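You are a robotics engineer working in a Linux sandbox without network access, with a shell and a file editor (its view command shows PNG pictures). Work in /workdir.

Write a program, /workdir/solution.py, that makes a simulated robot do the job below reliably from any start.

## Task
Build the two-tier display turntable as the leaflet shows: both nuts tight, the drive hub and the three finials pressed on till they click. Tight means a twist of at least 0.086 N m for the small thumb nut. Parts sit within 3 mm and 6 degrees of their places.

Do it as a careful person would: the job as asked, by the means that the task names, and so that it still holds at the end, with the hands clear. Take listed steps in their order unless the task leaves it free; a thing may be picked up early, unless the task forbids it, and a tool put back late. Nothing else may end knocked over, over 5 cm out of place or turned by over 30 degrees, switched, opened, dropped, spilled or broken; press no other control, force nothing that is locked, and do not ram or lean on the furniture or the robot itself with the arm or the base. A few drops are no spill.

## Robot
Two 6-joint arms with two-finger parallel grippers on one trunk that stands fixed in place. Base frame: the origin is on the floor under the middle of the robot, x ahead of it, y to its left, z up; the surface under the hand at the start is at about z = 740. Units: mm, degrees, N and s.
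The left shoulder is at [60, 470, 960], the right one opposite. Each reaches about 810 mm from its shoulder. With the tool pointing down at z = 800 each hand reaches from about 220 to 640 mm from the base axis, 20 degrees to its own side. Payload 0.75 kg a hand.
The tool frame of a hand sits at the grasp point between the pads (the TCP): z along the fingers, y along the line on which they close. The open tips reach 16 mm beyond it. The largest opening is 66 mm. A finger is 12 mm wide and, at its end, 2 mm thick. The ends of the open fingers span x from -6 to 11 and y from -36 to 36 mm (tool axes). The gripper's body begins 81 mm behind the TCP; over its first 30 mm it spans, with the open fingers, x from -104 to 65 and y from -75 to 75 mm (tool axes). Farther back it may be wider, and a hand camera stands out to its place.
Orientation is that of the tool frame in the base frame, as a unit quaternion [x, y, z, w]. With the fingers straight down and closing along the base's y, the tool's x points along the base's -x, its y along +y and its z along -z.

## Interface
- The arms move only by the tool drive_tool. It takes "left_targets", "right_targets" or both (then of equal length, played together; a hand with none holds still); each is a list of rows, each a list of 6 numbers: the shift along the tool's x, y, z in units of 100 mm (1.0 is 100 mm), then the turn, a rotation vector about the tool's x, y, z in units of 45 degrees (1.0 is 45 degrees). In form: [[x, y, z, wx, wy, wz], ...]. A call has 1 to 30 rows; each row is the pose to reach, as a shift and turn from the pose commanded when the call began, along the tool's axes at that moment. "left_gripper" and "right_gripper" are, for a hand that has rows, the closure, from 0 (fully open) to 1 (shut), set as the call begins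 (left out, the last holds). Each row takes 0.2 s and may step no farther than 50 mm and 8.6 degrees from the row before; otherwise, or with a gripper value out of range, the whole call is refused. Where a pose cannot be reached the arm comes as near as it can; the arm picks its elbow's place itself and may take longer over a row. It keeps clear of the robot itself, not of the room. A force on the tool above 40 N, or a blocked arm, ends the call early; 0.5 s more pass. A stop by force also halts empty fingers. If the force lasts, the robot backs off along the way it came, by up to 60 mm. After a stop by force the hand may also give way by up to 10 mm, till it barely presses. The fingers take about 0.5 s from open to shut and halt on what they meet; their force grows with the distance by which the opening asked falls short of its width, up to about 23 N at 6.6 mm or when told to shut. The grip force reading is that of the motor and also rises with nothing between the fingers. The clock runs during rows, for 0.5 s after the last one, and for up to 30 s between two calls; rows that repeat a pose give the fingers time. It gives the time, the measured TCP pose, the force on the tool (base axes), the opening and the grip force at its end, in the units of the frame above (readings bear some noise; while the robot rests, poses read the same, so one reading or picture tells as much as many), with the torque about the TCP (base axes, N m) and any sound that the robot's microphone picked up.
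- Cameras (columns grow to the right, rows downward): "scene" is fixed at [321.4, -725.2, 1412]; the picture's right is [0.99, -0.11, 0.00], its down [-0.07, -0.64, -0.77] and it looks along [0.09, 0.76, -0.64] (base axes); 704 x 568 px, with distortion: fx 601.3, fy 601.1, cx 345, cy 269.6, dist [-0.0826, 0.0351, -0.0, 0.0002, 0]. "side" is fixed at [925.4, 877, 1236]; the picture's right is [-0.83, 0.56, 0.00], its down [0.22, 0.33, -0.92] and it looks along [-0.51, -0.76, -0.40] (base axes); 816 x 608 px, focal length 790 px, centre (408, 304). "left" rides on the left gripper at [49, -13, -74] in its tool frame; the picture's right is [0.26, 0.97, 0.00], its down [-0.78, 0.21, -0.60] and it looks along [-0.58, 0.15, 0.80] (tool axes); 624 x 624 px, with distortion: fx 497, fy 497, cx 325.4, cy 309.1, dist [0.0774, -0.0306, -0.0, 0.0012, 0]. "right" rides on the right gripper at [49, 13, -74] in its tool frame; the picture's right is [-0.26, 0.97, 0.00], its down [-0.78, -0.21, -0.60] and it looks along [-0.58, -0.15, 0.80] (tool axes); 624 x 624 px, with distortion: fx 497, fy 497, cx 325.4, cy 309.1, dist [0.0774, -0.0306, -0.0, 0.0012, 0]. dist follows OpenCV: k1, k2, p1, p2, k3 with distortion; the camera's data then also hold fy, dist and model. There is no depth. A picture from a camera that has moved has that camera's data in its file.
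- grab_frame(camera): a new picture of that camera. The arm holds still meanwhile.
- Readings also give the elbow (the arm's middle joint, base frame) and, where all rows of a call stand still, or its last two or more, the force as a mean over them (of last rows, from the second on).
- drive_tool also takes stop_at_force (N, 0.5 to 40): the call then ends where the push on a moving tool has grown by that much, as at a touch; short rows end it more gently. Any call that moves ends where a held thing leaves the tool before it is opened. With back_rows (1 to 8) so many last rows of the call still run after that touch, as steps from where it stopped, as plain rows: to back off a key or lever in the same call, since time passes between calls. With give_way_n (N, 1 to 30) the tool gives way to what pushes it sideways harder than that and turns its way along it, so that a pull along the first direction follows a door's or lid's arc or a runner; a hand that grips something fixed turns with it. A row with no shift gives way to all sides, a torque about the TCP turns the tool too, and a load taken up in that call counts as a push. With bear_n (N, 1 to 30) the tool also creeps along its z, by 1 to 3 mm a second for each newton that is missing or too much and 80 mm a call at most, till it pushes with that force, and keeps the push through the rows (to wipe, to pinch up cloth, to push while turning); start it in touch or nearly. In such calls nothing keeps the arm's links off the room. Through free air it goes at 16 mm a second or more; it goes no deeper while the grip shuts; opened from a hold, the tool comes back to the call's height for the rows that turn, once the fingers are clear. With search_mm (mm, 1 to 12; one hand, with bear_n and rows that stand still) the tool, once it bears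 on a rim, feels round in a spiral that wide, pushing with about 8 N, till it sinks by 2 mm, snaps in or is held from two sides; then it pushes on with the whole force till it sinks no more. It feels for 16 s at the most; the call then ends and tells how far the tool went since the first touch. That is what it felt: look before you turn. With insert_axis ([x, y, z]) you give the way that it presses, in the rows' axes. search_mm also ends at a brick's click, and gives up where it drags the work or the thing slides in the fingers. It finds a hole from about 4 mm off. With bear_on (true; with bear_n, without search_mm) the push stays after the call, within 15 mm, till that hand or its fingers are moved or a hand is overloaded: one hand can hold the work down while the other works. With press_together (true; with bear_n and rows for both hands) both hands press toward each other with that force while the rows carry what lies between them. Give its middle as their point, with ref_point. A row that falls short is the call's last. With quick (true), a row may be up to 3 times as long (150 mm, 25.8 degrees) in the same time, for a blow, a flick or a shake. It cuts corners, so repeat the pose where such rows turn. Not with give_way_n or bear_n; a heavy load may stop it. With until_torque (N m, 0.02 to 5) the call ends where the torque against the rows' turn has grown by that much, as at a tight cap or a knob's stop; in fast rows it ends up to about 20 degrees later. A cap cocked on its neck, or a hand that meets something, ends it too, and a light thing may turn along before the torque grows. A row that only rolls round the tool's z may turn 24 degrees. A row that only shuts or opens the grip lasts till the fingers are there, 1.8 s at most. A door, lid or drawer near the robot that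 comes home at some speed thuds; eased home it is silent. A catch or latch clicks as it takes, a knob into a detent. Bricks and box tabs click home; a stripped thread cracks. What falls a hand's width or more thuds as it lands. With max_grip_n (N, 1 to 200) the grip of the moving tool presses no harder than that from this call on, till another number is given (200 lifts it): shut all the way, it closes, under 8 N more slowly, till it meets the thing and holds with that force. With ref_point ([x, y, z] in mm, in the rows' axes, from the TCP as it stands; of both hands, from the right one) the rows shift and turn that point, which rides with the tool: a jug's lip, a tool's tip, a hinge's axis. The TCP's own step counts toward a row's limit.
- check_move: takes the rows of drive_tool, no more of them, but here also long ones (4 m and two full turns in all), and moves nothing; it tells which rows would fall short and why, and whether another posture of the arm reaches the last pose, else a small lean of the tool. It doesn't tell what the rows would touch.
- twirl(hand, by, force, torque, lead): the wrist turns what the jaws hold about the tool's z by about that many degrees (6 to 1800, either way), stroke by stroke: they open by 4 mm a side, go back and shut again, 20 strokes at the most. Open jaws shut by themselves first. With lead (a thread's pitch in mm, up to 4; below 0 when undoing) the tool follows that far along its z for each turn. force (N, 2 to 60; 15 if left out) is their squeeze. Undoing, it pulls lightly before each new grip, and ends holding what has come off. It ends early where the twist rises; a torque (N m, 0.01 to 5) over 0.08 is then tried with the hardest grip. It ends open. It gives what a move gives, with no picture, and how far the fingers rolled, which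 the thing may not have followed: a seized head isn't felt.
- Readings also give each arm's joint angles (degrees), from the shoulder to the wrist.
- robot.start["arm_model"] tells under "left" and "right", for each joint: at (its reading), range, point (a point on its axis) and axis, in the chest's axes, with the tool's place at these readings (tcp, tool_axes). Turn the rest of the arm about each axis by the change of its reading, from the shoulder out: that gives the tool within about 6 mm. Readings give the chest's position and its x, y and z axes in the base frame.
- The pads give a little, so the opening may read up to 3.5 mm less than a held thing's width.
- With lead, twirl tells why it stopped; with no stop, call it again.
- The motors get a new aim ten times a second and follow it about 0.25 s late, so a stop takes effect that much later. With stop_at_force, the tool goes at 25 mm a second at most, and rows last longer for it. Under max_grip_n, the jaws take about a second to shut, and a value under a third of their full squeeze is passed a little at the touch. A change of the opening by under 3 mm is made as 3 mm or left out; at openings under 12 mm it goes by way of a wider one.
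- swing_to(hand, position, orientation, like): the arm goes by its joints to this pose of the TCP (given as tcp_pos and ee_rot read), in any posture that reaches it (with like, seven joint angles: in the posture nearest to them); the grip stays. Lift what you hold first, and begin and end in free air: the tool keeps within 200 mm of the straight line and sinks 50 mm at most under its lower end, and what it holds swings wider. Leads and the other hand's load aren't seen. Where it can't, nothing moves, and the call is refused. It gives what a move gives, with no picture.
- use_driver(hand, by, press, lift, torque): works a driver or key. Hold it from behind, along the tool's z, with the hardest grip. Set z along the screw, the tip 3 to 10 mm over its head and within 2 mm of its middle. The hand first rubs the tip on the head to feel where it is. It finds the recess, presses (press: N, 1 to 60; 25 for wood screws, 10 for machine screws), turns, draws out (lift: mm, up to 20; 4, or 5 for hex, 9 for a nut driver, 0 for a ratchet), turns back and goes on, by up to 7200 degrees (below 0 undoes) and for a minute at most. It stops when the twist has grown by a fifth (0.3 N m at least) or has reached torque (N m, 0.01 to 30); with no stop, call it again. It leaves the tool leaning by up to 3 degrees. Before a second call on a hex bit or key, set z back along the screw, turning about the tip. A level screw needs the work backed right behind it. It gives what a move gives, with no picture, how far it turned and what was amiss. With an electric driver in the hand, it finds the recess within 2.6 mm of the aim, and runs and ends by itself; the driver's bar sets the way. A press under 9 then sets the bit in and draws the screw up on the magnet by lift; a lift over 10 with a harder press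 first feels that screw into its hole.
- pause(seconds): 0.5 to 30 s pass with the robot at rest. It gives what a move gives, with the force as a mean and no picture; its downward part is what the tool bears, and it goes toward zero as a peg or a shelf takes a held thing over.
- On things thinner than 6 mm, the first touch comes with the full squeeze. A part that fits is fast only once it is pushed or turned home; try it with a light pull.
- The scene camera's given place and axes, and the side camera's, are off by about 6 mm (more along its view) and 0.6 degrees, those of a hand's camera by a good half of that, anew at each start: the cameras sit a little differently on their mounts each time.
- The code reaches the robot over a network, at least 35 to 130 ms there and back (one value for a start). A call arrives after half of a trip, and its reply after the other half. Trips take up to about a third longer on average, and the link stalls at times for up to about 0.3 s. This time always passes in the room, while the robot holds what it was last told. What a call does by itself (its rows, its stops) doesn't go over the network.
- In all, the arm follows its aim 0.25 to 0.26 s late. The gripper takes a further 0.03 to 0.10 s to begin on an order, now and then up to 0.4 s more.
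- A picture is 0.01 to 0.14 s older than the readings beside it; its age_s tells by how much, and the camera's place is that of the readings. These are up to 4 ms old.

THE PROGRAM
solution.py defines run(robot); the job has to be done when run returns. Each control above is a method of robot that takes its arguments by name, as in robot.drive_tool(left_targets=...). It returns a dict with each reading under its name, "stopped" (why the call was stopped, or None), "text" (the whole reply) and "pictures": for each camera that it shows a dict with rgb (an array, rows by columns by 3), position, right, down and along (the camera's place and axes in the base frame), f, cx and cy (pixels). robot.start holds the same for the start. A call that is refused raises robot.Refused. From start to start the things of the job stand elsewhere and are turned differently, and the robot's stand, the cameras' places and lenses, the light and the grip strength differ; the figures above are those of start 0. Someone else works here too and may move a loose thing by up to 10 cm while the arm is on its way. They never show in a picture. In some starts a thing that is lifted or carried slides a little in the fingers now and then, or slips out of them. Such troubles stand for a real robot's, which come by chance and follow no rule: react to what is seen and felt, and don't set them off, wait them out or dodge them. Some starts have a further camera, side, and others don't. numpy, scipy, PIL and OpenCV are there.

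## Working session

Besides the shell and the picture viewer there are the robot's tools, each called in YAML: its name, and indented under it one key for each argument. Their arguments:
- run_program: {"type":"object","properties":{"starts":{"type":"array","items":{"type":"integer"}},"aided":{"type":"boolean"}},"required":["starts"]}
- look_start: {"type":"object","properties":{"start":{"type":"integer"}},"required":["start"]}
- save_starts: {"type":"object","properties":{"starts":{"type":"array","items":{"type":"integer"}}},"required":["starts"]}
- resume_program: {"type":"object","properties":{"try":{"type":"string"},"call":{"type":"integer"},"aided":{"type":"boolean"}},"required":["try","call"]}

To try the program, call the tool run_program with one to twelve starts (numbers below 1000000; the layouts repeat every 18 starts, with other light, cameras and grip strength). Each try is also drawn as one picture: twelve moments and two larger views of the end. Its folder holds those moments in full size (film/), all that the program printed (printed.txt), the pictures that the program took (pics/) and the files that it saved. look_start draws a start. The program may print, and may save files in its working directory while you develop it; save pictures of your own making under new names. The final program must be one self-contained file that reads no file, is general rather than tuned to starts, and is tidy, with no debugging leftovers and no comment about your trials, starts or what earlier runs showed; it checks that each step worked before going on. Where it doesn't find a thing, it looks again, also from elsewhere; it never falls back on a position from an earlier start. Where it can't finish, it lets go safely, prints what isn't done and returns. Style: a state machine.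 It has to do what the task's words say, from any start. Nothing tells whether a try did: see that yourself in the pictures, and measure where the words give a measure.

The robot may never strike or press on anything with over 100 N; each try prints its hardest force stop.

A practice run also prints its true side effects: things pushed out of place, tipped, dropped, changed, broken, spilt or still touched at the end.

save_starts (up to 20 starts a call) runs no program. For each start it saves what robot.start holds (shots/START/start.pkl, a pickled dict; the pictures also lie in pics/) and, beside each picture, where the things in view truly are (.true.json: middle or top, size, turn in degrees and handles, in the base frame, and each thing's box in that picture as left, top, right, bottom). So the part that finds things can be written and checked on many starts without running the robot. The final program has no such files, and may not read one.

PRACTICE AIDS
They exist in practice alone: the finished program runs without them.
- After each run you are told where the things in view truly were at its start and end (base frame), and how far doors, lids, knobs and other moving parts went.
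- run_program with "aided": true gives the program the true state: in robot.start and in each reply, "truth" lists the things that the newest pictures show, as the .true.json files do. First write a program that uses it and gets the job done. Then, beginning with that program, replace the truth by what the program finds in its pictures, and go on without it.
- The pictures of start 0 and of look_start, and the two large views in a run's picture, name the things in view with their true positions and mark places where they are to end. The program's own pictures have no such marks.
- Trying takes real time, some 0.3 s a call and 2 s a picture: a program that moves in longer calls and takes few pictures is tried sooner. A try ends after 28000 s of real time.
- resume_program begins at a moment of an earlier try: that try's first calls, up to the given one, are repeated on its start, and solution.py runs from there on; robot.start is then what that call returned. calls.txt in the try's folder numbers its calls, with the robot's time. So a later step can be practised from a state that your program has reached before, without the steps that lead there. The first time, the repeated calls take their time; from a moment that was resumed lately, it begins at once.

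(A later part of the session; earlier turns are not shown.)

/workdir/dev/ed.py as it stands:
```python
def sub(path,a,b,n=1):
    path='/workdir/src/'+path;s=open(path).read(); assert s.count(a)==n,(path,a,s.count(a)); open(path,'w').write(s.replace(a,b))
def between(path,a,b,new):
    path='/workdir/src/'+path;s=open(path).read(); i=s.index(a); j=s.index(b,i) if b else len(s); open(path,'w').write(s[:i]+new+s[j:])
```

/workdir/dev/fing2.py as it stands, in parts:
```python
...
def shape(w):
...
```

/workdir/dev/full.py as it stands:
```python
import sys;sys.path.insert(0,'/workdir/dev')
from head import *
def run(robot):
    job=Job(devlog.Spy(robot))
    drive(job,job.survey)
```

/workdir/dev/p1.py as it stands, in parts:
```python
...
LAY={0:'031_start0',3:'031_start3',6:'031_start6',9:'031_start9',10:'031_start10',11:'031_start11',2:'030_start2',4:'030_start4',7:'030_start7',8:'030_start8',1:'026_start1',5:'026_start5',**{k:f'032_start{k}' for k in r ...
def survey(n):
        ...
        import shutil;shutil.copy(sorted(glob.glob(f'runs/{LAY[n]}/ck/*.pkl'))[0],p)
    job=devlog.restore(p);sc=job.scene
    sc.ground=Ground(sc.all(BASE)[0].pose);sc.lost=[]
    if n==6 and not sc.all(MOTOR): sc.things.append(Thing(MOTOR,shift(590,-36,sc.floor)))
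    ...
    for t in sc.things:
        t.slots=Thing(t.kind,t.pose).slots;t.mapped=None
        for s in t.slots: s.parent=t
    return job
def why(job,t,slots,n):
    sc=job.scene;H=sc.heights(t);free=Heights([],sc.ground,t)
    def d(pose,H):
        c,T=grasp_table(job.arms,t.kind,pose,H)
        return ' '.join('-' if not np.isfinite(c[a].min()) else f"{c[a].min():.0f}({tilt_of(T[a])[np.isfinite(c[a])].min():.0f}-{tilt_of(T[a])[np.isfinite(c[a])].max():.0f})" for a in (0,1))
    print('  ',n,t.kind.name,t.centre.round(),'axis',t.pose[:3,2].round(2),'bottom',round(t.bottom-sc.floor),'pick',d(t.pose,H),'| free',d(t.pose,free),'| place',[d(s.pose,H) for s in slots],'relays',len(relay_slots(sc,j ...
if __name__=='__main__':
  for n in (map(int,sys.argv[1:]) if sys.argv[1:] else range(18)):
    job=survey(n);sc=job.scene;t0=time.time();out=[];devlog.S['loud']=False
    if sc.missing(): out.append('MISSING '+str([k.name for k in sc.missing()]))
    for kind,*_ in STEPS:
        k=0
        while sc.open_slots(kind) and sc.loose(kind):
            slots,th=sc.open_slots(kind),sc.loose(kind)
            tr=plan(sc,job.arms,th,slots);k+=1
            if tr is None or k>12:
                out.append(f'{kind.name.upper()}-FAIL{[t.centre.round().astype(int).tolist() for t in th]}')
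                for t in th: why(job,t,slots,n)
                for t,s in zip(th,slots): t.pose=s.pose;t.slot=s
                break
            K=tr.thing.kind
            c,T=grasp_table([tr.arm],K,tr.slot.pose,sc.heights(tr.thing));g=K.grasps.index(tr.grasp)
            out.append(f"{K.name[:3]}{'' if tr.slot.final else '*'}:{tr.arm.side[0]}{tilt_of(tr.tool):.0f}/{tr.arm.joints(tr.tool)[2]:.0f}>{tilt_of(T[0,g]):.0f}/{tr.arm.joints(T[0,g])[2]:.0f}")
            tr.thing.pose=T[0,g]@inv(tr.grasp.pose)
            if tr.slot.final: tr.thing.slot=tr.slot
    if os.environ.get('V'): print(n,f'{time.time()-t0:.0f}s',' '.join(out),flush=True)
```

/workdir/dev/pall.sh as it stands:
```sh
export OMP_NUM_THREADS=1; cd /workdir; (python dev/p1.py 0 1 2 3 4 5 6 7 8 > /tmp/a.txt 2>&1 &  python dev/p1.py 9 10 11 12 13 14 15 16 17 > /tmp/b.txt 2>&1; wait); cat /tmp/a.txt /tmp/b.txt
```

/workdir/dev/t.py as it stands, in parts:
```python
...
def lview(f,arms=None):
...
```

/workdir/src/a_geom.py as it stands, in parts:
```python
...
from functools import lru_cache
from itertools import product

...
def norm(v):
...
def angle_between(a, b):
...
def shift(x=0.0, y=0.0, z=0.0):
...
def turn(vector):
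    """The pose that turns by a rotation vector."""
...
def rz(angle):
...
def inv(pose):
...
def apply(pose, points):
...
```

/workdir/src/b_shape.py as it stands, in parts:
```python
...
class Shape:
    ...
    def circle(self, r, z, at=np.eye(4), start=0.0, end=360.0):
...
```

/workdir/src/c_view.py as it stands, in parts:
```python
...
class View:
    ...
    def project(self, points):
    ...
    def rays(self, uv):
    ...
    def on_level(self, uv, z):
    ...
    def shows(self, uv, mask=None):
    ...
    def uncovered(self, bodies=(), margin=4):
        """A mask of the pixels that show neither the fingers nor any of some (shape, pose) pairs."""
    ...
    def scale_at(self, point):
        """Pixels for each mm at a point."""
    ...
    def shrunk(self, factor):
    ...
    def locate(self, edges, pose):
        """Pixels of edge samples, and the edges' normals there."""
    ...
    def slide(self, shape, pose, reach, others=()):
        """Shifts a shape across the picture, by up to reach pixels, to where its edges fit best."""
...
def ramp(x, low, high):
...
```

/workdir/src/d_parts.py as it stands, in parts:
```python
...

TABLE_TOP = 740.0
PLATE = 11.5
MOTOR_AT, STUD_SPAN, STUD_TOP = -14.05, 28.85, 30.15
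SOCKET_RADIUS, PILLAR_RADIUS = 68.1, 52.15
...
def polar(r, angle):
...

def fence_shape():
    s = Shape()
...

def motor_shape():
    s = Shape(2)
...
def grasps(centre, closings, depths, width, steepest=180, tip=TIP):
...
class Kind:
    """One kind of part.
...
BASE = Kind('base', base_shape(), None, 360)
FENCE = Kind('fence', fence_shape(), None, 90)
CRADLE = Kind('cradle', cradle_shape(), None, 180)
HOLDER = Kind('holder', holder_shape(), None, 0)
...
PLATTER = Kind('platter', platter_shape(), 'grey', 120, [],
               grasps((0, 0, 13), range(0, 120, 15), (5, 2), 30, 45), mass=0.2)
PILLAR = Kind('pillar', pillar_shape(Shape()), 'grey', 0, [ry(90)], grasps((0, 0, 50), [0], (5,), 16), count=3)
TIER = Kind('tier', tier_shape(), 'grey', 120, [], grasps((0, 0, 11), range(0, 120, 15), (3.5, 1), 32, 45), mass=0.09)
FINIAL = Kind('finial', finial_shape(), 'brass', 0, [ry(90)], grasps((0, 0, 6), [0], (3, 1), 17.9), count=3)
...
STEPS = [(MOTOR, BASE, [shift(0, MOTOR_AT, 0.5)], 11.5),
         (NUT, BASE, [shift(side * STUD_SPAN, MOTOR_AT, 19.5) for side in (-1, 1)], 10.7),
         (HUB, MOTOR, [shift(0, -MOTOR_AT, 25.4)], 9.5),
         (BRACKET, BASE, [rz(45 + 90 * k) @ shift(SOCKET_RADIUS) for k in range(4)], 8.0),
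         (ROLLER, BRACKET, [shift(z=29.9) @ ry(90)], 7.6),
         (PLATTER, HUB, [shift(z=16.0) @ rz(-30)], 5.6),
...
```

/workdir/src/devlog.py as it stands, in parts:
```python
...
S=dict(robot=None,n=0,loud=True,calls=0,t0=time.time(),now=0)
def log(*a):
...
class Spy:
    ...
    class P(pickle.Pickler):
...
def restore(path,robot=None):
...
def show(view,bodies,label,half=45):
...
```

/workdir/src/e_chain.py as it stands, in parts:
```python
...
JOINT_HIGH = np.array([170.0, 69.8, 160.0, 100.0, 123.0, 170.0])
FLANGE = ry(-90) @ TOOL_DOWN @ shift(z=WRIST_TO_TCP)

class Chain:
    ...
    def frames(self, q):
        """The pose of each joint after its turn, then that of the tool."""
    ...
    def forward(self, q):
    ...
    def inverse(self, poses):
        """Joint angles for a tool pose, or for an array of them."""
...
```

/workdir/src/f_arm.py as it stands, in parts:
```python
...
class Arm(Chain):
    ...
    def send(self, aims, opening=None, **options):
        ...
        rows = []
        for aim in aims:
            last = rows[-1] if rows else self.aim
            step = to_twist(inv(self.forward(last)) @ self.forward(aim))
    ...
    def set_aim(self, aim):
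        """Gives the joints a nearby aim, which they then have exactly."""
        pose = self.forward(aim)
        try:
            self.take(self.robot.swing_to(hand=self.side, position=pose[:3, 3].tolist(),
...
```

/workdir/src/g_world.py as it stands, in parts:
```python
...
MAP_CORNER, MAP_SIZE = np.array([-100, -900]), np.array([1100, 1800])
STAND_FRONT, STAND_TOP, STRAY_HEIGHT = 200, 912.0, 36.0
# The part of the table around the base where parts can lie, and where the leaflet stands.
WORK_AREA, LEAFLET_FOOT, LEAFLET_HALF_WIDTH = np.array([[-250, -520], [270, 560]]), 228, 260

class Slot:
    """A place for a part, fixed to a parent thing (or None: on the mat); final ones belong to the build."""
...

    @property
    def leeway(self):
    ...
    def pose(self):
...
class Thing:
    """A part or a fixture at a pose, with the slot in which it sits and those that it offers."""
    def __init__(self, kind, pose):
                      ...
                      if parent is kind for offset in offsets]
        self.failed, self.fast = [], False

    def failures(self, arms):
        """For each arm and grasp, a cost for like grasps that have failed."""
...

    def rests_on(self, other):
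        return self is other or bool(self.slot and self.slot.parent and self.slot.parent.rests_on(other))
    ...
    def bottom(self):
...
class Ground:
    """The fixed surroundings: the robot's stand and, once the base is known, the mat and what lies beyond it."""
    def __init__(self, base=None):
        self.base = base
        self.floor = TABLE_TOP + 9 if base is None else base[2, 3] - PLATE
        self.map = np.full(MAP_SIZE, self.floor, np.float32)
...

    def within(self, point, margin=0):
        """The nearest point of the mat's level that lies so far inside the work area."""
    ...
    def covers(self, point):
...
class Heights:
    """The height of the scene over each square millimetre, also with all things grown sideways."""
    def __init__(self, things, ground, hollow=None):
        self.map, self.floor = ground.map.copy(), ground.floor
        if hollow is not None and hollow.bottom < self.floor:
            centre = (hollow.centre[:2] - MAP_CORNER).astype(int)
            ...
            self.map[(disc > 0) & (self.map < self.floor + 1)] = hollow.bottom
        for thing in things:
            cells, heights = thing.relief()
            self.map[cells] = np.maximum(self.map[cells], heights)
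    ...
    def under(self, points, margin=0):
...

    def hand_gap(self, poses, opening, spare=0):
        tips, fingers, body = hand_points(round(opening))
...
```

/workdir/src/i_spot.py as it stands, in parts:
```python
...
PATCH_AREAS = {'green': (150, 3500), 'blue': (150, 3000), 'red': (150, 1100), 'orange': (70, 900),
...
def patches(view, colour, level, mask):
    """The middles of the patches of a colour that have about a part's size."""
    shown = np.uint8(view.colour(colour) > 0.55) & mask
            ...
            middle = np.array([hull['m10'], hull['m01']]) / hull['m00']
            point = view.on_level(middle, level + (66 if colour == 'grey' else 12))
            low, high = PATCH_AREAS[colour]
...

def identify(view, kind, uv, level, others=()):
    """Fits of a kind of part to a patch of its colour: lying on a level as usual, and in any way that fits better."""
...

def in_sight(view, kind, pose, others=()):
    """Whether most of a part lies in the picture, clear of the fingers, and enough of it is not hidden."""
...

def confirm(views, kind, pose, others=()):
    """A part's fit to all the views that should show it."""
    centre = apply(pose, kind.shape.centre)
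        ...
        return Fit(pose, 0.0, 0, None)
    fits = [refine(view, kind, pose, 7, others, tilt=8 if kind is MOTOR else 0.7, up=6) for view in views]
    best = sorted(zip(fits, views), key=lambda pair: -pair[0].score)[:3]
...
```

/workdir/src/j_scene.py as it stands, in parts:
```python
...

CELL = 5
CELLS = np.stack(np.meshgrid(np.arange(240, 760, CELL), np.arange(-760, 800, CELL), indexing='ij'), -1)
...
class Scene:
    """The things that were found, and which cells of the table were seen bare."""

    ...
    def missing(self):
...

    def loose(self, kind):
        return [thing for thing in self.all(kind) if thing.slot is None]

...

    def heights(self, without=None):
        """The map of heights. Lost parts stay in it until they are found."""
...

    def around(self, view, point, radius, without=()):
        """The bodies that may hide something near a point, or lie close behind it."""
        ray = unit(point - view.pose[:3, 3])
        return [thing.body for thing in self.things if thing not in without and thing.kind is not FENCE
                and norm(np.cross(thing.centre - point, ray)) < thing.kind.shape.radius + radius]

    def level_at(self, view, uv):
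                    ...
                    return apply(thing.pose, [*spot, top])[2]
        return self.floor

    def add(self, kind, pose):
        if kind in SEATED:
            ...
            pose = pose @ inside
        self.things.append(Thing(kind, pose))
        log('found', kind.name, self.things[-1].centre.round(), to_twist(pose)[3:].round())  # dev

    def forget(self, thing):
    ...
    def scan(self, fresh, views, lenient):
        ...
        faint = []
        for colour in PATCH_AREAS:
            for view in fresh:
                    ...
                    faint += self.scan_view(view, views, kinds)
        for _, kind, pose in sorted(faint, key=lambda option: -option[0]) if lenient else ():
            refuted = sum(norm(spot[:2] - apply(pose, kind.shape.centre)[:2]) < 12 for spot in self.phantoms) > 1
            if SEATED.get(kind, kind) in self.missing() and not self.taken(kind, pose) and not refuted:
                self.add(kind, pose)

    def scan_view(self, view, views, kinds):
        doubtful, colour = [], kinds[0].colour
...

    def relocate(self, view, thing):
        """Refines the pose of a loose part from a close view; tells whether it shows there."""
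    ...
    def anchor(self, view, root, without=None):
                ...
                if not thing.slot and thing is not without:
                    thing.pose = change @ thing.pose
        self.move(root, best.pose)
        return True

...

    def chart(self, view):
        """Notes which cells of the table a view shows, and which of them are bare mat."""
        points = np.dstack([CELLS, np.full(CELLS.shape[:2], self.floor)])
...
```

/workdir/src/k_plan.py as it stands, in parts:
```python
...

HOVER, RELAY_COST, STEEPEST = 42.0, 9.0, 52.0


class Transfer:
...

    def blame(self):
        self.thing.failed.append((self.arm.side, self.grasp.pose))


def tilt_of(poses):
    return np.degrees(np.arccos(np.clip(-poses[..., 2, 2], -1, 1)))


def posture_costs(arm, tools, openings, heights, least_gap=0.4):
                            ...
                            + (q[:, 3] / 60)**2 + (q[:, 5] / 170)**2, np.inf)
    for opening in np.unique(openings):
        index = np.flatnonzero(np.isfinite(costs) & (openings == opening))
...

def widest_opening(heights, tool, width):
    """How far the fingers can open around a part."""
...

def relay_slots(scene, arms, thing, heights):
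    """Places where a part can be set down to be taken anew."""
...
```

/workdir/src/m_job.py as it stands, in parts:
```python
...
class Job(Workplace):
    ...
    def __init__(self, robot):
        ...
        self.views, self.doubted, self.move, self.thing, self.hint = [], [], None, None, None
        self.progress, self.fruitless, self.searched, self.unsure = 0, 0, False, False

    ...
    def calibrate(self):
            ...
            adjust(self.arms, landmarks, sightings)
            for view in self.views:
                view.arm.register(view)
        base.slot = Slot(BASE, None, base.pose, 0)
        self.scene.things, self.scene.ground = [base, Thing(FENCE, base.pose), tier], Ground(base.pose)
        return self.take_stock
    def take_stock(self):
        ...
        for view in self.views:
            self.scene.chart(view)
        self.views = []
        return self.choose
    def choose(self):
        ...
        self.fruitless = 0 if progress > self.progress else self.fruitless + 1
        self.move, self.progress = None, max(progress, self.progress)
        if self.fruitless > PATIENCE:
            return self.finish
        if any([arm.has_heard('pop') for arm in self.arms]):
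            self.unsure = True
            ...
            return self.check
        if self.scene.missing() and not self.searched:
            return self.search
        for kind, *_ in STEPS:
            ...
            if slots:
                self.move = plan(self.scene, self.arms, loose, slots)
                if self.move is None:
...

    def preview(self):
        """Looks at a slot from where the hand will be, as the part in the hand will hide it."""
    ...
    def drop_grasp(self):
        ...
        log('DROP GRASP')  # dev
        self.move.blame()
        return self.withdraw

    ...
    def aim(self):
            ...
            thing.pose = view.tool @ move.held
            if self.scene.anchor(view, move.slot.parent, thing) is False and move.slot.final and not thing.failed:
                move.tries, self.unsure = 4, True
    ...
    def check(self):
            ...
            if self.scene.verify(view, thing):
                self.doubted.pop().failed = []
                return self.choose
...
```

```bash
cd /workdir && python - <<'EOF'
import sys;sys.path.insert(0,'dev')
from ed import *
sub('a_geom.py','from itertools import product','from itertools import combinations, product')
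between('d_parts.py','def fence_shape','def motor_shape','')
sub('d_parts.py',"FENCE = Kind('fence', fence_shape(), None, 90)\n",'')
sub('d_parts.py',"grasps((0, 0, 50), [0], (5,), 16), count=3)","grasps((0, 0, 50), [0], (5, 2), 16), count=3)")
sub('d_parts.py',"(5, 2), 30, 45)","(5, 2), 30, 50)")
sub('d_parts.py',"(3.5, 1), 32, 45)","(3.5, 1), 32, 50)")
sub('d_parts.py',"TABLE_TOP = 740.0\nPLATE = 11.5\n","TABLE_TOP, MAT, PLATE = 740.0, 9.0, 11.5\n")
between('g_world.py','# The part of the table around','class Slot','''# In the base's frame: the mat, its bars (middle and half size), the area where parts can lie, and the leaflet.
MAT_HALF_SIZE = np.array([205, 430])
BARS = [(102, 0, 6, 57), (-102, 0, 6, 57), (0, 102, 57, 6), (0, -102, 57, 6),
        (40, 200, 61, 6), (40, 290, 61, 6), (105, -280, 45, 6), (105, -340, 45, 6)]
WORK_AREA, LEAFLET_FOOT, LEAFLET_HALF_WIDTH = np.array([[-250, -520], [270, 560]]), 228, 260


''')
between('g_world.py','        self.failed, self.fast = [], False','    def rests_on','''        self.fast, self.vague, self.assessed = False, False, None

''')
between('g_world.py','        self.floor = TABLE_TOP + 9','    def within','''        self.floor = TABLE_TOP + MAT if base is None else base[2, 3] - PLATE
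        self.map = np.full(MAP_SIZE, self.floor, np.float32)
        if base is not None:
            cells = np.moveaxis(np.indices(MAP_SIZE), 0, -1) + MAP_CORNER
            x, y = np.moveaxis(self.local(cells), -1, 0)
            self.map[self.inset(cells) < -6] -= MAT
            for a, b, length, width in BARS:
                self.map[(np.abs(x - a) < length) & (np.abs(y - b) < width)] += PLATE
            self.map += np.clip(1.6 * (x - LEAFLET_FOOT), 0, 250) * (np.abs(y) < LEAFLET_HALF_WIDTH)
            self.map[(y < WORK_AREA[0, 1] - 140) | (y > WORK_AREA[1, 1] + 140)] = STAND_TOP
        self.map[:STAND_FRONT - MAP_CORNER[0]] = STAND_TOP

    def local(self, points):
        return (points[..., :2] - self.base[:2, 3]) @ self.base[:2, :2]

    def inset(self, points):
        """How far points lie inside the mat's edge."""
        return (MAT_HALF_SIZE - np.abs(self.local(points))).min(-1)

''')
between('g_world.py','        if hollow is not None and hollow.bottom','        for thing in things:\n            cells','''        if hollow is not None:
            centre = np.clip(hollow.centre[:2] - MAP_CORNER, 0, MAP_SIZE - 1).astype(int)
            level = min(self.map[tuple(centre)], self.floor)
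            disc = cv2.circle(np.zeros(MAP_SIZE, np.uint8), centre[::-1].tolist(), 50, 1, -1)
            self.map[(disc > 0) & (self.map == np.float32(level))] = min(hollow.bottom, level)
''')
sub('g_world.py','''    def hand_gap(self''','''    def free_spots(self, radius):
        """The points of a grid that have nothing standing within a radius."""
        room = cv2.distanceTransform(np.uint8(self.map < self.floor + 1), cv2.DIST_L2, 5)
        return 5 * np.argwhere(room[::5, ::5] > radius) + MAP_CORNER

    def hand_gap(self''')

between('j_scene.py','CELL = 5','PARTS =','')
between('j_scene.py','    """The things that were found, and which','    @property','''    """The things that were found, those that were lost from the build, false sightings, and grasps that failed."""

    def __init__(self):
        self.ground, self.things, self.lost, self.phantoms, self.failures = Ground(), [], [], [], []

''')
between('j_scene.py','\n    def chart(self','','')
between('j_scene.py','    def heights(self, without','    def around','''    def heights(self, *without):
        """The map of heights without some things. Lost parts stay in it until they are found."""
        self.lost = [thing for thing in self.lost if thing.kind in self.missing()]
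        return Heights([thing for thing in self.things + self.lost if thing not in without], self.ground, *without[:1])

    def ahead(self, kind):
        """This scene with the build as it will stand when a kind of part has its turn."""
        future = copy(self)
        future.things = list(self.things)
        for earlier in PARTS[:PARTS.index(kind)]:
            for slot in future.open_slots(earlier):
                future.things.append(Thing(earlier, slot.pose))
                future.things[-1].slot = slot
        return future

''')
sub('j_scene.py',''' if thing not in without and thing.kind is not FENCE
''',''' if thing not in without
''')
sub('j_scene.py','''    def loose(self, kind):
        return [thing for thing in self.all(kind) if thing.slot is None]''','''    def loose(self, *kinds):
        return [thing for thing in self.things if thing.kind in kinds and thing.slot is None]''')
sub('j_scene.py','''                    thing.pose = change @ thing.pose
''','''                    thing.pose = change @ thing.pose
            self.ground = Ground(change @ self.ground.base)
''')
between('k_plan.py','\n    def blame(self)','\n\ndef tilt_of','')
between('k_plan.py','    for opening in np.unique(openings)','def widest_opening','''    costs[index[heights.gap(arm.frames(arm.inverse(tools[index]))[2], FOREARM_POINTS, 12) < 0]] = np.inf
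    for opening in np.unique(openings):
        index = np.flatnonzero(np.isfinite(costs) & (openings == opening))
        if len(index):
            gap = np.minimum.reduce([heights.hand_gap(tools[index] @ shift(z=-back), opening) for back in (0, 12, 25)])
            roomy = heights.hand_gap(tools[index], opening + 4, 2) > 0
            costs[index] += np.where(gap > least_gap, 2 * ramp(gap, 3, 0.4) + 3 * ~roomy + 4 * (gap < 0), np.inf)
    return costs


''')
sub('k_plan.py','HOVER, RELAY_COST, STEEPEST = 42.0, 9.0, 52.0\n','''HOVER, STEEPEST, RELAY_COST, CLEARING_COST = 42.0, 52.0, 9.0, 12.0
FOREARM_POINTS = np.array([(x, y, -42) for x in range(100, 290, 20) for y in (-20, 0, 20)])
''')
between('k_plan.py','def relay_slots','','''class Planner:
    """Chooses the next transfer. A table holds a cost for each arm and grasp."""

    def __init__(self, scene, arms):
        self.scene, self.arms = scene, arms

    def table(self, kind, pose, heights):
        """The table for holding a part at a pose in the best way, and the tool's poses for it."""
        holds = np.array([grasp.pose for grasp in kind.grasps])
        tools = pose @ kind.symmetries[:, None] @ holds
        openings = np.tile([round(grasp.width + 6) for grasp in kind.grasps], len(tools))
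        costs = np.array([posture_costs(arm, tools.reshape(-1, 4, 4), openings, heights) for arm in self.arms])
        costs = costs.reshape(len(self.arms), *tools.shape[:2])
        for arm, failed in self.scene.failures:
            apart = inv(failed) @ tools
            near = np.linalg.norm(apart[..., :3, 3], axis=-1) < 25
            costs[self.arms.index(arm)] += near * (1 + 2 * (np.abs(apart[..., 1, 1]) > 0.9) + 3 * (apart[..., 2, 2] > 0.98))
        return (costs.min(1) + [0.7 * grasp.cost for grasp in kind.grasps],
                tools[costs.argmin(1), np.arange(len(holds))])

    def pick_cost(self, thing, heights):
        return self.table(thing.kind, thing.pose, heights)[0].min()

    def transfer(self, thing, options):
        """The cheapest transfer of a part, from pairs of a table and a slot; None if none can be done."""
        pick, tools = self.table(thing.kind, thing.pose, self.scene.heights(thing))
        place, slot = min(options, key=lambda option: (pick + option[0]).min(), default=(np.inf, None))
        if np.isinf((pick + place).min()):
            return None
        a, g = np.unravel_index((pick + place).argmin(), pick.shape)
        log('plan', thing.kind.name, thing.centre.round(), self.arms[a].side, 'to', slot.pose[:3, 3].round(), slot.final,  # dev
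            'costs', round(pick[a, g], 1), round(place[a, g], 1), 'tilt', round(tilt_of(tools[a, g])))  # dev
        return Transfer(thing, self.arms[a], thing.kind.grasps[g], tools[a, g], slot)

    def perches(self, heights):
        """Points between two like fixtures on which the tier can lie."""
        disc = np.array([(*polar(r, angle), 0) for r in range(0, 72, 7) for angle in range(0, 360, 6)])
        points = [np.r_[(a.centre + b.centre)[:2] / 2, 2 * a.centre[2] - a.bottom] for kind in (HOLDER, CRADLE)
                  for a, b in combinations(self.scene.all(kind), 2) if norm(a.centre - b.centre) < 125]
        return [point for point in points if heights.under(point + disc, 3).max() < point[2] + 3]

    def spots(self, radius, inset, heights, avoid):
        """Free points of the mat: some that both arms reach, and some that suit one of them."""
        spots, chosen = heights.free_spots(radius), []
        spots = spots[(self.scene.ground.inset(spots) > inset) & (np.linalg.norm(spots - avoid[:2], axis=1) > 170)]
        far = np.array([np.linalg.norm(spots - arm.shoulder[:2], axis=1) for arm in self.arms])
        for rating in (far.max(0),) * 4 + tuple(np.abs(far - 470) + 0.3 * far[::-1]) * 2:
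            if len(spots) and np.isfinite(rating.min()):
                chosen.append(np.r_[spots[rating.argmin()], heights.floor])
                rating[np.linalg.norm(spots - chosen[-1][:2], axis=1) < 45] = np.inf
        return chosen

    def relay_slots(self, thing, rests, heights, avoid):
        """Slots in which a part can be set down to be taken anew."""
        kind, slots = thing.kind, []
        for rest in rests:
            rest, upright = shift(*-apply(rest, kind.shape.centre)[:2]) @ rest, rest[2, 2] > 0.99
            radius = np.linalg.norm(apply(rest, kind.shape.corners)[:, :2], axis=1).max()
            points = self.spots(radius + 12, 25 if upright else 60, heights, avoid)
            points += self.perches(heights) if kind is TIER else []
            slots += [Slot(kind, None, shift(*point) @ rz(yaw) @ rest, 0, False) for point in points
                      for yaw in range(0, max(kind.period, 1) if upright else 360, 20 if upright else 30)]
        return slots

    def relay(self, thing, place, heights, direct=(), avoid=np.zeros(3)):
        """The first transfer toward a place, with up to two stops, or a direct one if that is cheaper."""
        kind = thing.kind
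        slots = [slot for slot in self.scene.empty_seats(kind, thing) if norm((slot.pose[:3, 3] - avoid)[:2]) > 170]
        for rests in ([], kind.rests[:1], kind.rests[1:])[not slots:]:
            slots += self.relay_slots(thing, rests, heights, avoid)
            tables = [self.table(kind, slot.pose, heights)[0] for slot in slots]
            best = place
            for _ in range(2):
                onward = [table + (table + best).min() + RELAY_COST for table in tables]
                best = np.min([place, *onward], axis=0)
            move = self.transfer(thing, [*direct, *zip(onward, slots)])
            if move:
                return move
        return None

    def set_aside(self, thing, avoid=np.zeros(3)):
        """A transfer to a spot where a part can wait for its turn."""
        future = self.scene.ahead(thing.kind)
        heights = future.heights(thing)
        place = self.table(thing.kind, future.open_slots(thing.kind)[0].pose, heights)[0]
        return self.relay(thing, place, heights, avoid=avoid)

    def make_way(self, thing):
        """A transfer of another part that stands in the way of the hand, where that is worth while."""
        cost = self.pick_cost(thing, self.scene.heights(thing))
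        near = sorted((other for other in self.scene.loose(*PARTS) if other is not thing),
                      key=lambda other: norm(other.centre - thing.centre) - other.kind.shape.radius)[:4]
        groups = [group for count in (1, 2, 3) for group in combinations(near, count) if cost > CLEARING_COST * count]
        costs = [self.pick_cost(thing, self.scene.heights(thing, *group)) + CLEARING_COST * len(group) for group in groups]
        blockers = dict.fromkeys(other for k in np.argsort(costs) if costs[k] < cost for other in groups[k])
        return next(filter(None, (self.set_aside(other, thing.centre) for other in blockers)), None)

    def look_ahead(self, kind):
        """A transfer that saves a part of a later step from being shut in behind the build, or None."""
        loose = self.scene.loose(*PARTS)
        for thing in self.scene.loose(*PARTS[PARTS.index(kind) + 1:]):
            if thing.assessed is not thing.pose:
                now, later = (self.pick_cost(thing, scene.heights(thing, *loose))
                              for scene in (self.scene, self.scene.ahead(thing.kind)))
                move = later > now + 6 and (self.make_way(thing) or self.set_aside(thing))
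                if move:
                    return move
                thing.assessed = None if later > now + 6 else thing.pose
        return None

    def advance(self, things, slots):
        """The next transfer for some like parts and their open slots, or None. Hard slots come first."""
        kind, heights = things[0].kind, [self.scene.heights(thing) for thing in things]
        picks = [self.table(kind, thing.pose, around)[0] for thing, around in zip(things, heights)]
        around = heights[0] if len(things) == 1 else self.scene.heights()
        places = [self.table(kind, slot.pose, around)[0] for slot in slots]
        direct = np.array([[(pick + place).min() for place in places] for pick in picks])
        least = np.array([[pick.min() + place.min() + RELAY_COST for place in places] for pick in picks])
        pairs = list(zip(*linear_sum_assignment(np.minimum(np.minimum(direct, least + 5), 1e3))))
        easy = [pair for pair in pairs if direct[pair] < least[pair] + 3]
        pairs.sort(key=lambda pair: (picks[pair[0]].min() > CLEARING_COST,
                                     -places[pair[1]].min() if pair in easy else least[pair]))
        for i, j in pairs:
            options = [(places[j], slots[j])]
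            move = self.make_way(things[i]) or (self.transfer(things[i], options) if (i, j) in easy else
                                                self.relay(things[i], places[j], heights[i], options))
            if move:
                return move
        return None
''')
s=open('dev/p1.py').read()
s=s[:s.index('def why')]+'''def why(job,t,slots,n):
    sc=job.scene;H=sc.heights(t);free=Heights([],sc.ground,t);P=Planner(sc,job.arms)
    def d(pose,H):
        c,T=P.table(t.kind,pose,H)
        return ' '.join('-' if not np.isfinite(c[a].min()) else f"{c[a].min():.0f}({tilt_of(T[a])[np.isfinite(c[a])].min():.0f}-{tilt_of(T[a])[np.isfinite(c[a])].max():.0f})" for a in (0,1))
    print('  ',n,t.kind.name,t.centre.round(),'axis',t.pose[:3,2].round(2),'bottom',round(t.bottom-sc.floor),'pick',d(t.pose,H),'| free',d(t.pose,free),'| place',[d(s.pose,H) for s in slots],flush=True)
def simulate(job,n):
    sc=job.scene;t0=time.time();out=[];devlog.S['loud']=False;P=Planner(sc,job.arms)
    if sc.missing(): out.append('MISSING '+str([k.name for k in sc.missing()]))
    for kind,*_ in STEPS:
        k=0
        while sc.open_slots(kind) and sc.loose(kind):
            slots,th=sc.open_slots(kind),sc.loose(kind)
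            tr=P.look_ahead(kind) or P.advance(th,slots);k+=1
            if tr is None or k>14:
                out.append(f'{kind.name.upper()}-FAIL{[t.centre.round().astype(int).tolist() for t in th]}')
                for t in th: why(job,t,slots,n)
                for t,s in zip(th,slots): t.pose=s.pose;t.slot=s
                break
            K=tr.thing.kind;H=sc.heights(tr.thing);a=job.arms.index(tr.arm)
            c,T=P.table(K,tr.slot.pose,H);g=K.grasps.index(tr.grasp);c0=P.table(K,tr.thing.pose,H)[0][a,g]
            if not tr.slot.final or c0>5 or c[a,g]>5: out.append(f"{K.name[:3]}{'' if tr.slot.final else '*' if K is kind else '!'}:{tr.arm.side[0]}{tilt_of(tr.tool):.0f}/{c0:.0f}>{tilt_of(T[a,g]):.0f}/{c[a,g]:.0f}"+(str(tr.slot.pose[:3,3].astype(int).tolist()) if K is TIER and not tr.slot.final else ''))
            tr.thing.pose=T[a,g]@inv(tr.grasp.pose)
            if tr.slot.final: tr.thing.slot=tr.slot
    print(n,f'{time.time()-t0:.0f}s',' '.join(out),flush=True)
if __name__=='__main__':
    for n in (map(int,sys.argv[1:]) if sys.argv[1:] else range(18)): simulate(survey(n),n)
'''
s=s.replace("    job=devlog.restore(p);sc=job.scene\n","    import d_parts;d_parts.FENCE=None\n    job=devlog.restore(p);sc=job.scene;sc.failures=[];sc.things=[t for t in sc.things if t.kind]\n")
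s=s.replace("t.mapped=None","t.mapped=t.assessed=None")
open('dev/p1.py','w').write(s)
EOF
time dev/pall.sh
```

```text
0 35s mot:r30/6>30/7 nut:r45/6>45/6 rol:r0/0>30/8 pil:r40/5>40/5 tie:r40/5>40/6 fin:r40/5>40/8
1 37s nut:r40/4>40/7 rol:l42/8>40/5 pil:r45/6>45/5 tie:r40/6>40/6 fin:r45/6>45/7 fin:l35/6>35/5
2 40s fin!:l20/2>20/2 mot*:r25/2>25/2 tie*:r5/0>5/0[317, -40, 768] fin:r40/8>40/6
3 62s mot*:l35/8>35/4 hub*:r5/0>5/0 bra:l45/6>45/7 pil:r35/4>35/5 tie*:r15/1>15/1[357, -46, 766] fin:r40/5>40/6 fin*:r5/0>5/0
4 49s hub*:r5/0>5/1 tie*:r15/1>15/1[317, 0, 769] fin:l40/6>40/5
5 63s fin!:l25/3>25/3 mot:l30/9>30/4 nut*:r0/0>0/0 pil!:l50/7>40/5 hub*:r30/8>30/4 pil:l40/5>50/7 tie*:r20/1>20/1[364, 1, 767] fin*:r5/0>5/0
6 52s mot*:r30/9>30/4 nut*:r0/0>0/0 hub*:r5/0>5/0 pil:l40/5>40/4 tie*:r15/1>15/1[365, -49, 768] fin:r40/5>40/6
7 42s fin!:l20/2>20/2 tie*:r20/1>20/1[368, 4, 769] fin*:r5/0>5/0
8 32s tie:l45/8>45/6 fin:l40/8>40/5
9 62s mot*:r25/9>25/2 nut:r40/4>40/7 nut*:r0/0>0/0 tie*:r15/1>15/1[367, -40, 771] fin:r40/5>40/6 fin*:r5/0>5/0 fin*:r5/1>5/0
10 39s mot*:r25/2>25/2 nut:r30/13>30/3 bra:l35/5>35/5
11 43s mot*:r1/0>0/0 tie*:r20/2>20/1[363, 5, 763] fin*:r5/1>5/0
12 54s mot*:r11/0>10/0 pil:l35/5>35/3 tie*:r20/2>20/1[361, -1, 767] fin*:r5/0>5/0 fin*:r5/0>5/0
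13 69s fin!:l40/9>40/7 pil!:l45/6>45/6 nut*:r0/0>0/0 hub*:r5/0>5/1 bra*:l45/5>45/6 bra:l45/6>45/8 pil:l45/6>45/6 tie*:r35/6>35/4[415, 59, 768]
14 25s mot:l30/9>30/5 tie:l45/8>45/6 fin:l40/6>40/5
15 50s fin!:l40/10>40/5 nut*:r0/0>0/0 hub:l35/6>35/4 pil:l35/5>35/3 tie*:r20/1>20/1[366, 7, 768] fin*:r5/0>5/0 fin*:r5/0>5/0
16 46s fin!:l25/4>25/3 mot*:r8/0>10/1 pil!:l50/7>40/5 hub:l30/5>30/4 pil:l40/5>50/7 tie*:r20/1>20/1[369, 0, 766] fin:l40/12>40/6
17 29s mot*:r15/1>15/1 nut*:r30/3>30/3 tie:l50/10>50/7 fin:l40/13>40/5 fin:l45/14>45/8
real	7m2.472s
user	13m9.989s
sys	0m34.092s
```

```bash
cd /workdir && python - <<'EOF'
import sys;sys.path.insert(0,'dev')
from ed import *
between('i_spot.py','def identify(','def in_sight','''def identify(view, kind, locate, others=()):
    """Fits of a kind of part to a patch of its colour: lying as usual, and in any way that fits better.

    locate gives the place of the patch from its height over the part's bottom.
    """
    coarse, options = view.shrunk(min(1, 1.4 / view.scale_at(locate(10)))), []
    for rest in kind.rests:
        upright, scored, fits = abs(rest[2, 2]) > 0.99, [], []
        middle = apply(rest, kind.shape.painted)
        for yaw in range(0, max(kind.period, 1) if upright else 360, 15):
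            start = shift(*locate(middle[2])) @ rz(yaw) @ shift(*-middle) @ rest
            scored.append(coarse.slide(kind.shape, start, 8 if kind is MOTOR else 4, others))
        for pose, _ in sorted(scored, key=lambda option: -option[1])[:3]:
            fits.append(refine(view, kind, placed(pose, [*pose[:2, 3], start[2, 3]]), 3, others))
            fits[-1].rank = fits[-1].score * explained(coarse, kind, fits[-1].pose, others)
        options.append(max(fits, key=lambda fit: fit.rank))
    rivals = sorted((fit for fit in options[1:] if fit.rank > options[0].rank), key=lambda fit: -fit.rank)
    return options[:1] + rivals[:2]


def triangulate(views, colour, point, alike):
    """Where the patches of a colour meet that show near a point in several views."""
    rows, values = [0.05 * np.eye(3)], [0.05 * point]
    for view in views:
        found = np.reshape(patches(view, colour, point[2], view.uncovered(alike, 3)), (-1, 2))
        apart = np.linalg.norm(found - view.project(point), axis=1) / view.scale_at(point)
        if apart.min(initial=np.inf) < 30:
            ray = view.rays(found)[apart.argmin()]
            rows.append(np.eye(3) - np.outer(ray, ray))
            values.append(rows[-1] @ view.pose[:3, 3])
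    return np.linalg.lstsq(np.concatenate(rows), np.concatenate(values), rcond=None)[0]


''')
sub('i_spot.py',"level + (66 if colour == 'grey' else 12))","level)")
sub('i_spot.py',"that have about a part's size.","that, at that level, have about a part's size.")
sub('i_spot.py','''def confirm(views, kind, pose, others=()):
    """A part's fit to all the views that should show it."""''','''def confirm(views, kind, pose, others=(), tilt=0.7, reach=7):
    """A part's fit to all the views that should show it."""''')
sub('i_spot.py',"refine(view, kind, pose, 7, others, tilt=8 if kind is MOTOR else 0.7, up=6)","refine(view, kind, pose, reach, others, tilt, 6)")
sub('j_scene.py','''        return self.floor

    def add(self, kind, pose):''','''        return self.floor - MAT * (self.ground.inset(view.on_level(uv, self.floor + 4)) < 0)

    def add(self, kind, pose, vague=False):''')
sub('j_scene.py','''        self.things.append(Thing(kind, pose))
        log('found', kind.name,''','''        self.things.append(Thing(kind, pose))
        self.things[-1].vague = vague
        log('found', kind.name, 'VAGUE' * vague,''')
sub('j_scene.py','''and not refuted:
                self.add(kind, pose)''','''and not refuted:
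                self.add(kind, pose, True)''')
between('j_scene.py','        for colour in PATCH_AREAS:','        for _, kind, pose in sorted(faint','''        for colour, view in product(PATCH_AREAS, fresh):
            faint += self.scan_view(view, views, colour) if self.wanted(colour) else []
''')
between('j_scene.py','    def scan_view','    def relocate','''    def wanted(self, colour):
        return [kind for kind in SMALL_KINDS if kind.colour == colour and SEATED.get(kind, kind) in self.missing()]

    def coloured(self, colour):
        return [thing.body for thing in self.things if colour in thing.kind.shape.colours]

    def scan_view(self, view, views, colour):
        """Adds the parts of a colour that show well in a view, and tells those that show faintly."""
        faint = []
        for uv in patches(view, colour, self.floor + 30, view.uncovered(self.coloured(colour), 3)):
            level, options = self.level_at(view, uv), []
            others = self.around(view, view.on_level(uv, level + 15), 50)
            for kind in [kind for kind in SMALL_KINDS if kind.colour == colour]:
                for number, fit in enumerate(identify(view, kind, lambda z: view.on_level(uv, level + z), others)):
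                    if fit.score > 0.2 and not self.taken(kind, fit.pose) and self.ground.covers(fit.pose[:3, 3]):
                        fit, usual = confirm(views, kind, fit.pose, others), number == 0 and kind not in SEATS
                        options.append((fit.rank * (1 if usual else 0.8), kind, fit, usual))
            if not options:
                continue
            _, kind, fit, usual = max(options, key=lambda option: option[0])
            if fit.score > 0.2: log('  patch', view.number, [(k.name, round(float(f.score), 2), round(float(r), 2)) for r, k, f, _ in options], fit.pose[:3, 3].round())  # dev
            if fit.score > 0.5 and kind in self.wanted(colour):
                self.add(kind, fit.pose, not (usual and level == self.floor and self.ground.inset(fit.pose[:3, 3]) > 15))
            elif fit.score > 0.26:
                faint.append((fit.score, kind, fit.pose))
        return faint

    def study(self, views, thing):
        """Works out anew, from close views, which small part a thing is and how it lies; tells whether one shows."""
        self.things.remove(thing)
        colour, options = thing.kind.colour, []
        others = [other.body for other in self.things if norm(other.centre - thing.centre) < other.kind.shape.radius + 90]
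        point = triangulate(views, colour, apply(thing.pose, thing.kind.shape.painted), self.coloured(colour))
        guesses = [(kind, fit.pose) for kind, view in product(self.wanted(colour), views)
                   for fit in identify(view, kind, lambda z: point, others)]
        for kind, pose in guesses + [(thing.kind, thing.pose)]:
            for tilt, weight in ((0.7, 1), (15, 0.85)):
                fit = confirm(views, kind, confirm(views, kind, pose, others, tilt).pose, others, reach=0)
                if fit.score > kind.faint and not self.taken(kind, fit.pose):
                    options.append((fit.rank * weight * (0.8 if kind in SEATS else 1), kind, fit.pose))
        log('study', thing.kind.name, thing.centre.round(), point.round(), [(k.name, round(float(r), 2), round(angle_between(p[:3, 2], UP))) for r, k, p in sorted(options, key=lambda o: -o[0])[:6]])  # dev
        if options:
            self.add(*max(options, key=lambda option: option[0])[1:])
            for view in views: show(view, [self.things[-1].body] + others, f'study{view.number}')  # dev
        return bool(options)

''')
sub('m_job.py',"[base, Thing(FENCE, base.pose), tier]","[base, tier]")
sub('m_job.py','''        for view in self.views:
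            self.scene.chart(view)
''','')
sub('m_job.py','''                self.scene.chart(view)
''','')
sub('m_job.py','''        self.progress, self.fruitless,''','''        self.planner = Planner(self.scene, self.arms)
        self.progress, self.fruitless,''')
sub('m_job.py','''        self.move, self.progress = None, max(progress, self.progress)
''','''        self.move, self.progress = None, max(progress, self.progress)
        if not self.fruitless:
            self.scene.failures.clear()
''')
sub('m_job.py','''        if self.scene.missing() and not self.searched:
''','''        self.thing = next((thing for thing in self.scene.things if thing.vague), None)
        if self.thing:
            return self.examine
        if self.scene.missing() and not self.searched:
''')
between('m_job.py','                self.move = plan(','        return self.finish\n    skip','''                self.move = self.planner.look_ahead(kind) or self.planner.advance(loose, slots)
                if self.move is None:
                    log('NO PLAN', kind.name)  # dev
                    self.fruitless += PATIENCE // 4
                    self.thing = loose[self.fruitless % len(loose)]
                    return self.examine
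                return self.preview if kind in (HUB, PLATTER, TIER) and self.move.slot.final else self.approach
''')
sub('m_job.py','''    def preview(self):''','''    def examine(self):
        """Looks closely, from several sides, at a part that lies oddly, showed faintly, or could not be taken."""
        thing, self.thing.vague = self.thing, False
        views = list(self.views_of(thing, False))
        if thing.kind in (PLATTER, TIER):
            seen = any([self.scene.relocate(view, thing) for view in views])
        else:
            seen = self.scene.study(views, thing)
        if not seen:
            self.scene.phantoms.append(thing.centre)
            self.lose(thing)
        return self.choose

    def preview(self):''')
sub('m_job.py','''        self.move.blame()
        return self.withdraw''','''        self.scene.failures.append((self.move.arm, self.move.tool))
        self.move.thing.vague = True
        return self.withdraw''')
sub('m_job.py','''            move.blame()
''','''            self.scene.failures.append((arm, move.tool))
''')
sub('m_job.py',"and not thing.failed:","and not self.scene.failures:")
sub('m_job.py',"self.doubted.pop().failed = []","self.doubted.pop()")
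EOF
grep -n "def rays" -A8 src/c_view.py; grep -n "def doubt" -B1 -A10 src/*.py | cut -c1-160; grep -n "def reach" -A3 src/f_arm.py
```

```text
43:    def rays(self, uv):
44-        uv = np.asarray(uv, float)
45-        flat = np.concatenate([(uv - self.middle) / self.f, np.ones(uv.shape[:-1] + (1,))], -1)
46-        return unit(flat) @ self.pose[:3, :3].T
47-
48-    def on_level(self, uv, z):
49-        rays = self.rays(uv)
50-        return self.pose[:3, 3] + rays * (z - self.pose[2, 3]) / np.minimum(rays[..., 2:], -1e-3)
51-
src/c_view.py-233-
src/c_view.py:234:def doubt(pose, sigma, frame=None):
src/c_view.py-235-    """The stiffness that holds a pose within sigma, along and about the axes of a frame (or its own level ones)."""
src/c_view.py-236-    inside = inv(shift(*pose[:3, 3]) if frame is None else frame) @ pose
src/c_view.py-237-    axes = np.kron(np.eye(2), inside[:3, :3])
src/c_view.py-238-    axes[:3, 3:] = np.radians(np.cross(inside[:3, 3], inside[:3, :3].T).T)
src/c_view.py-239-    return axes.T @ np.diag(1 / np.square(np.array(sigma, float))) @ axes
src/c_view.py-240-
src/c_view.py-241-
src/c_view.py-242-def ramp(x, low, high):
src/c_view.py-243-    return np.clip((x - low) / (high - low), 0, 1)
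src/c_view.py-244-
144:    def reach(self, pose):
145-        return np.clip(self.joints(pose), JOINT_LOW - 1, JOINT_HIGH + 1)
146-
147-    def step(self, pose, free=True, push=0.0):
```

```bash
cd /workdir && python - <<'EOF'
import sys;sys.path.insert(0,'dev')
from ed import *
sub('f_arm.py','''        for aim in aims:
            last = rows''','''        for aim in np.minimum(aims, JOINT_STOPS):
            last = rows''')
sub('f_arm.py','''        pose = self.forward(aim)
        try:''','''        aim = np.minimum(aim, JOINT_STOPS)
        pose = self.forward(aim)
        try:''')
sub('e_chain.py',"FLANGE = ","JOINT_STOPS = np.array([175.0, 70.0, 178.0, 175.0, 126.0, 175.0]) - 0.1\nFLANGE = ")
EOF
cat dev/s2.py; cat > dev/s3.py <<'EOF'
from p1 import *
for n in map(int,sys.argv[1:]):
    job=survey(n);sc=job.scene;old=[t for t in sc.things if t.kind in PARTS]
    views=[lview(f,job.arms) for f in sorted(glob.glob(f'runs/{LAY[n]}/views/*.pkl'))[:28]]
    sc.things=sc.all(BASE)+sc.all(TIER);devlog.S['loud']=False;t0=time.time()
    for t in sc.things: t.vague=False
    sc.scan(views,views,True)
    print(n,f'{time.time()-t0:.0f}s','missing',[k.name for k in sc.missing()],'vague',[(t.kind.name,t.centre.astype(int).tolist(),round(angle_between(t.pose[:3,2],UP))) for t in sc.things if t.vague],
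      'new',[(t.kind.name,t.centre.astype(int).tolist()) for t in sc.things if t.kind in PARTS and not any(o.kind is t.kind and norm(o.centre-t.centre)<6 for o in old)],flush=True)
EOF
export OMP_NUM_THREADS=1; (python dev/s3.py 0 1 3 9 > /tmp/a.txt 2>&1 &  python dev/s3.py 12 13 16 17 > /tmp/b.txt 2>&1; wait); cat /tmp/a.txt /tmp/b.txt
```

```text
from t import *
for run in sys.argv[1:]:
    job=load(run);sc=job.scene;sc.things=sc.things[:3];t=time.time();L=[]
    devlog.log.__code__;import j_scene;j_scene.log=lambda *a:L.append(a)
    sc.phantoms=[];sc.scan(job.views,job.views,True)
    print(run,round(time.time()-t),'s missing',[k.name for k in sc.missing()])
    for a in L:
        if a[0]=='  patch' and len(a[2])>1: print('   ',' '.join(f'{n}:{s:.2f}/{r:.2f}' for n,s,r in a[2]),a[3])
    print('   odd:',[(t.kind.name,t.centre.round().tolist(),round(angle_between(t.pose[:3,2],UP))) for t in sc.things if t.kind in PARTS and abs(angle_between(t.pose[:3,2],UP)-90*(t.kind is ROLLER))>8])
0 36s missing [] vague [('bracket', [300, 209, 773], 0), ('nut', [287, 130, 761], 0), ('nut', [583, -359, 753], 90), ('finial', [320, -328, 765], 0)] new []
1 40s missing [] vague [('bracket', [294, 323, 771], 0), ('bracket', [297, 420, 769], 0), ('nut', [428, -332, 760], 0)] new []
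3 40s missing [] vague [('bracket', [408, 594, 745], 90), ('bracket', [293, 476, 765], 0), ('finial', [278, -229, 757], 0)] new []
9 39s missing [] vague [('nut', [322, -221, 758], 0)] new []
12 45s missing ['motor'] vague [] new []
13 41s missing [] vague [('bracket', [375, 303, 766], 180), ('nut', [558, -182, 754], 0)] new []
16 64s missing ['motor'] vague [('finial', [320, 96, 757], 0), ('finial', [607, -7, 756], 0)] new []
17 32s missing [] vague [('motor', [434, -129, 767], 0), ('bracket', [297, 231, 766], 0), ('finial', [691, 119, 758], 0), ('finial', [631, 139, 758], 0), ('nut', [313, -35, 755], 0)] new []
```

```bash
cd /workdir && python - <<'EOF'
import sys;sys.path.insert(0,'dev')
from ed import *
sub('j_scene.py','''            others = self.around(view, view.on_level(uv, level + 15), 50)
''','''            others = self.around(view, view.on_level(uv, level + 15), 50)
            on_mat = level == self.floor and self.ground.inset(view.on_level(uv, level + 10)) > 10
''')
sub('j_scene.py','''                        fit, usual = confirm(views, kind, fit.pose, others), number == 0 and kind not in SEATS
''','''                        fit = confirm(views, kind, fit.pose, others, 0.7 if on_mat else 10)
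                        usual = number == 0 and kind not in SEATS
''')
sub('j_scene.py',"not (usual and level == self.floor and self.ground.inset(fit.pose[:3, 3]) > 15))","not (usual and on_mat))")
EOF
export OMP_NUM_THREADS=1; (python dev/s3.py 12 1 > /tmp/a.txt 2>&1 &  python dev/s3.py 16 17 > /tmp/b.txt 2>&1; wait); cat /tmp/a.txt /tmp/b.txt; cp dev/full.py solution.py; cat dev/ev.sh
```

```text
12 47s missing [] vague [('motor', [525, -260, 761], 11)] new []
1 31s missing [] vague [('nut', [428, -332, 760], 0)] new []
16 58s missing [] vague [('motor', [529, -263, 757], 16), ('finial', [320, 96, 757], 0), ('finial', [607, -7, 756], 0)] new []
17 29s missing [] vague [('motor', [434, -129, 766], 0), ('finial', [691, 118, 758], 0), ('finial', [631, 139, 758], 0), ('nut', [313, -35, 755], 0)] new []
#!/bin/bash
# key events only
grep -E "plan|LOSE|DROP|PUT BACK|BLOCKED|NOT SEATED|RECOVER|REPLY|REFUSED|found" /workdir/runs/$1/log.txt | grep -v "torque" | sed -e 's/ [0-9]*s [0-9]*r\]/]/' -e 's/  */ /g' -e 's/\.\([] ]\)/\1/g' -e 's/ True//' -e 's/costs //' | awk -v a=${2:-64} -v b=${3:-99999} '{n=substr($1,2)+0; if(n>=a&&n<=b)print}' | cut -c1-${W:-110}
```

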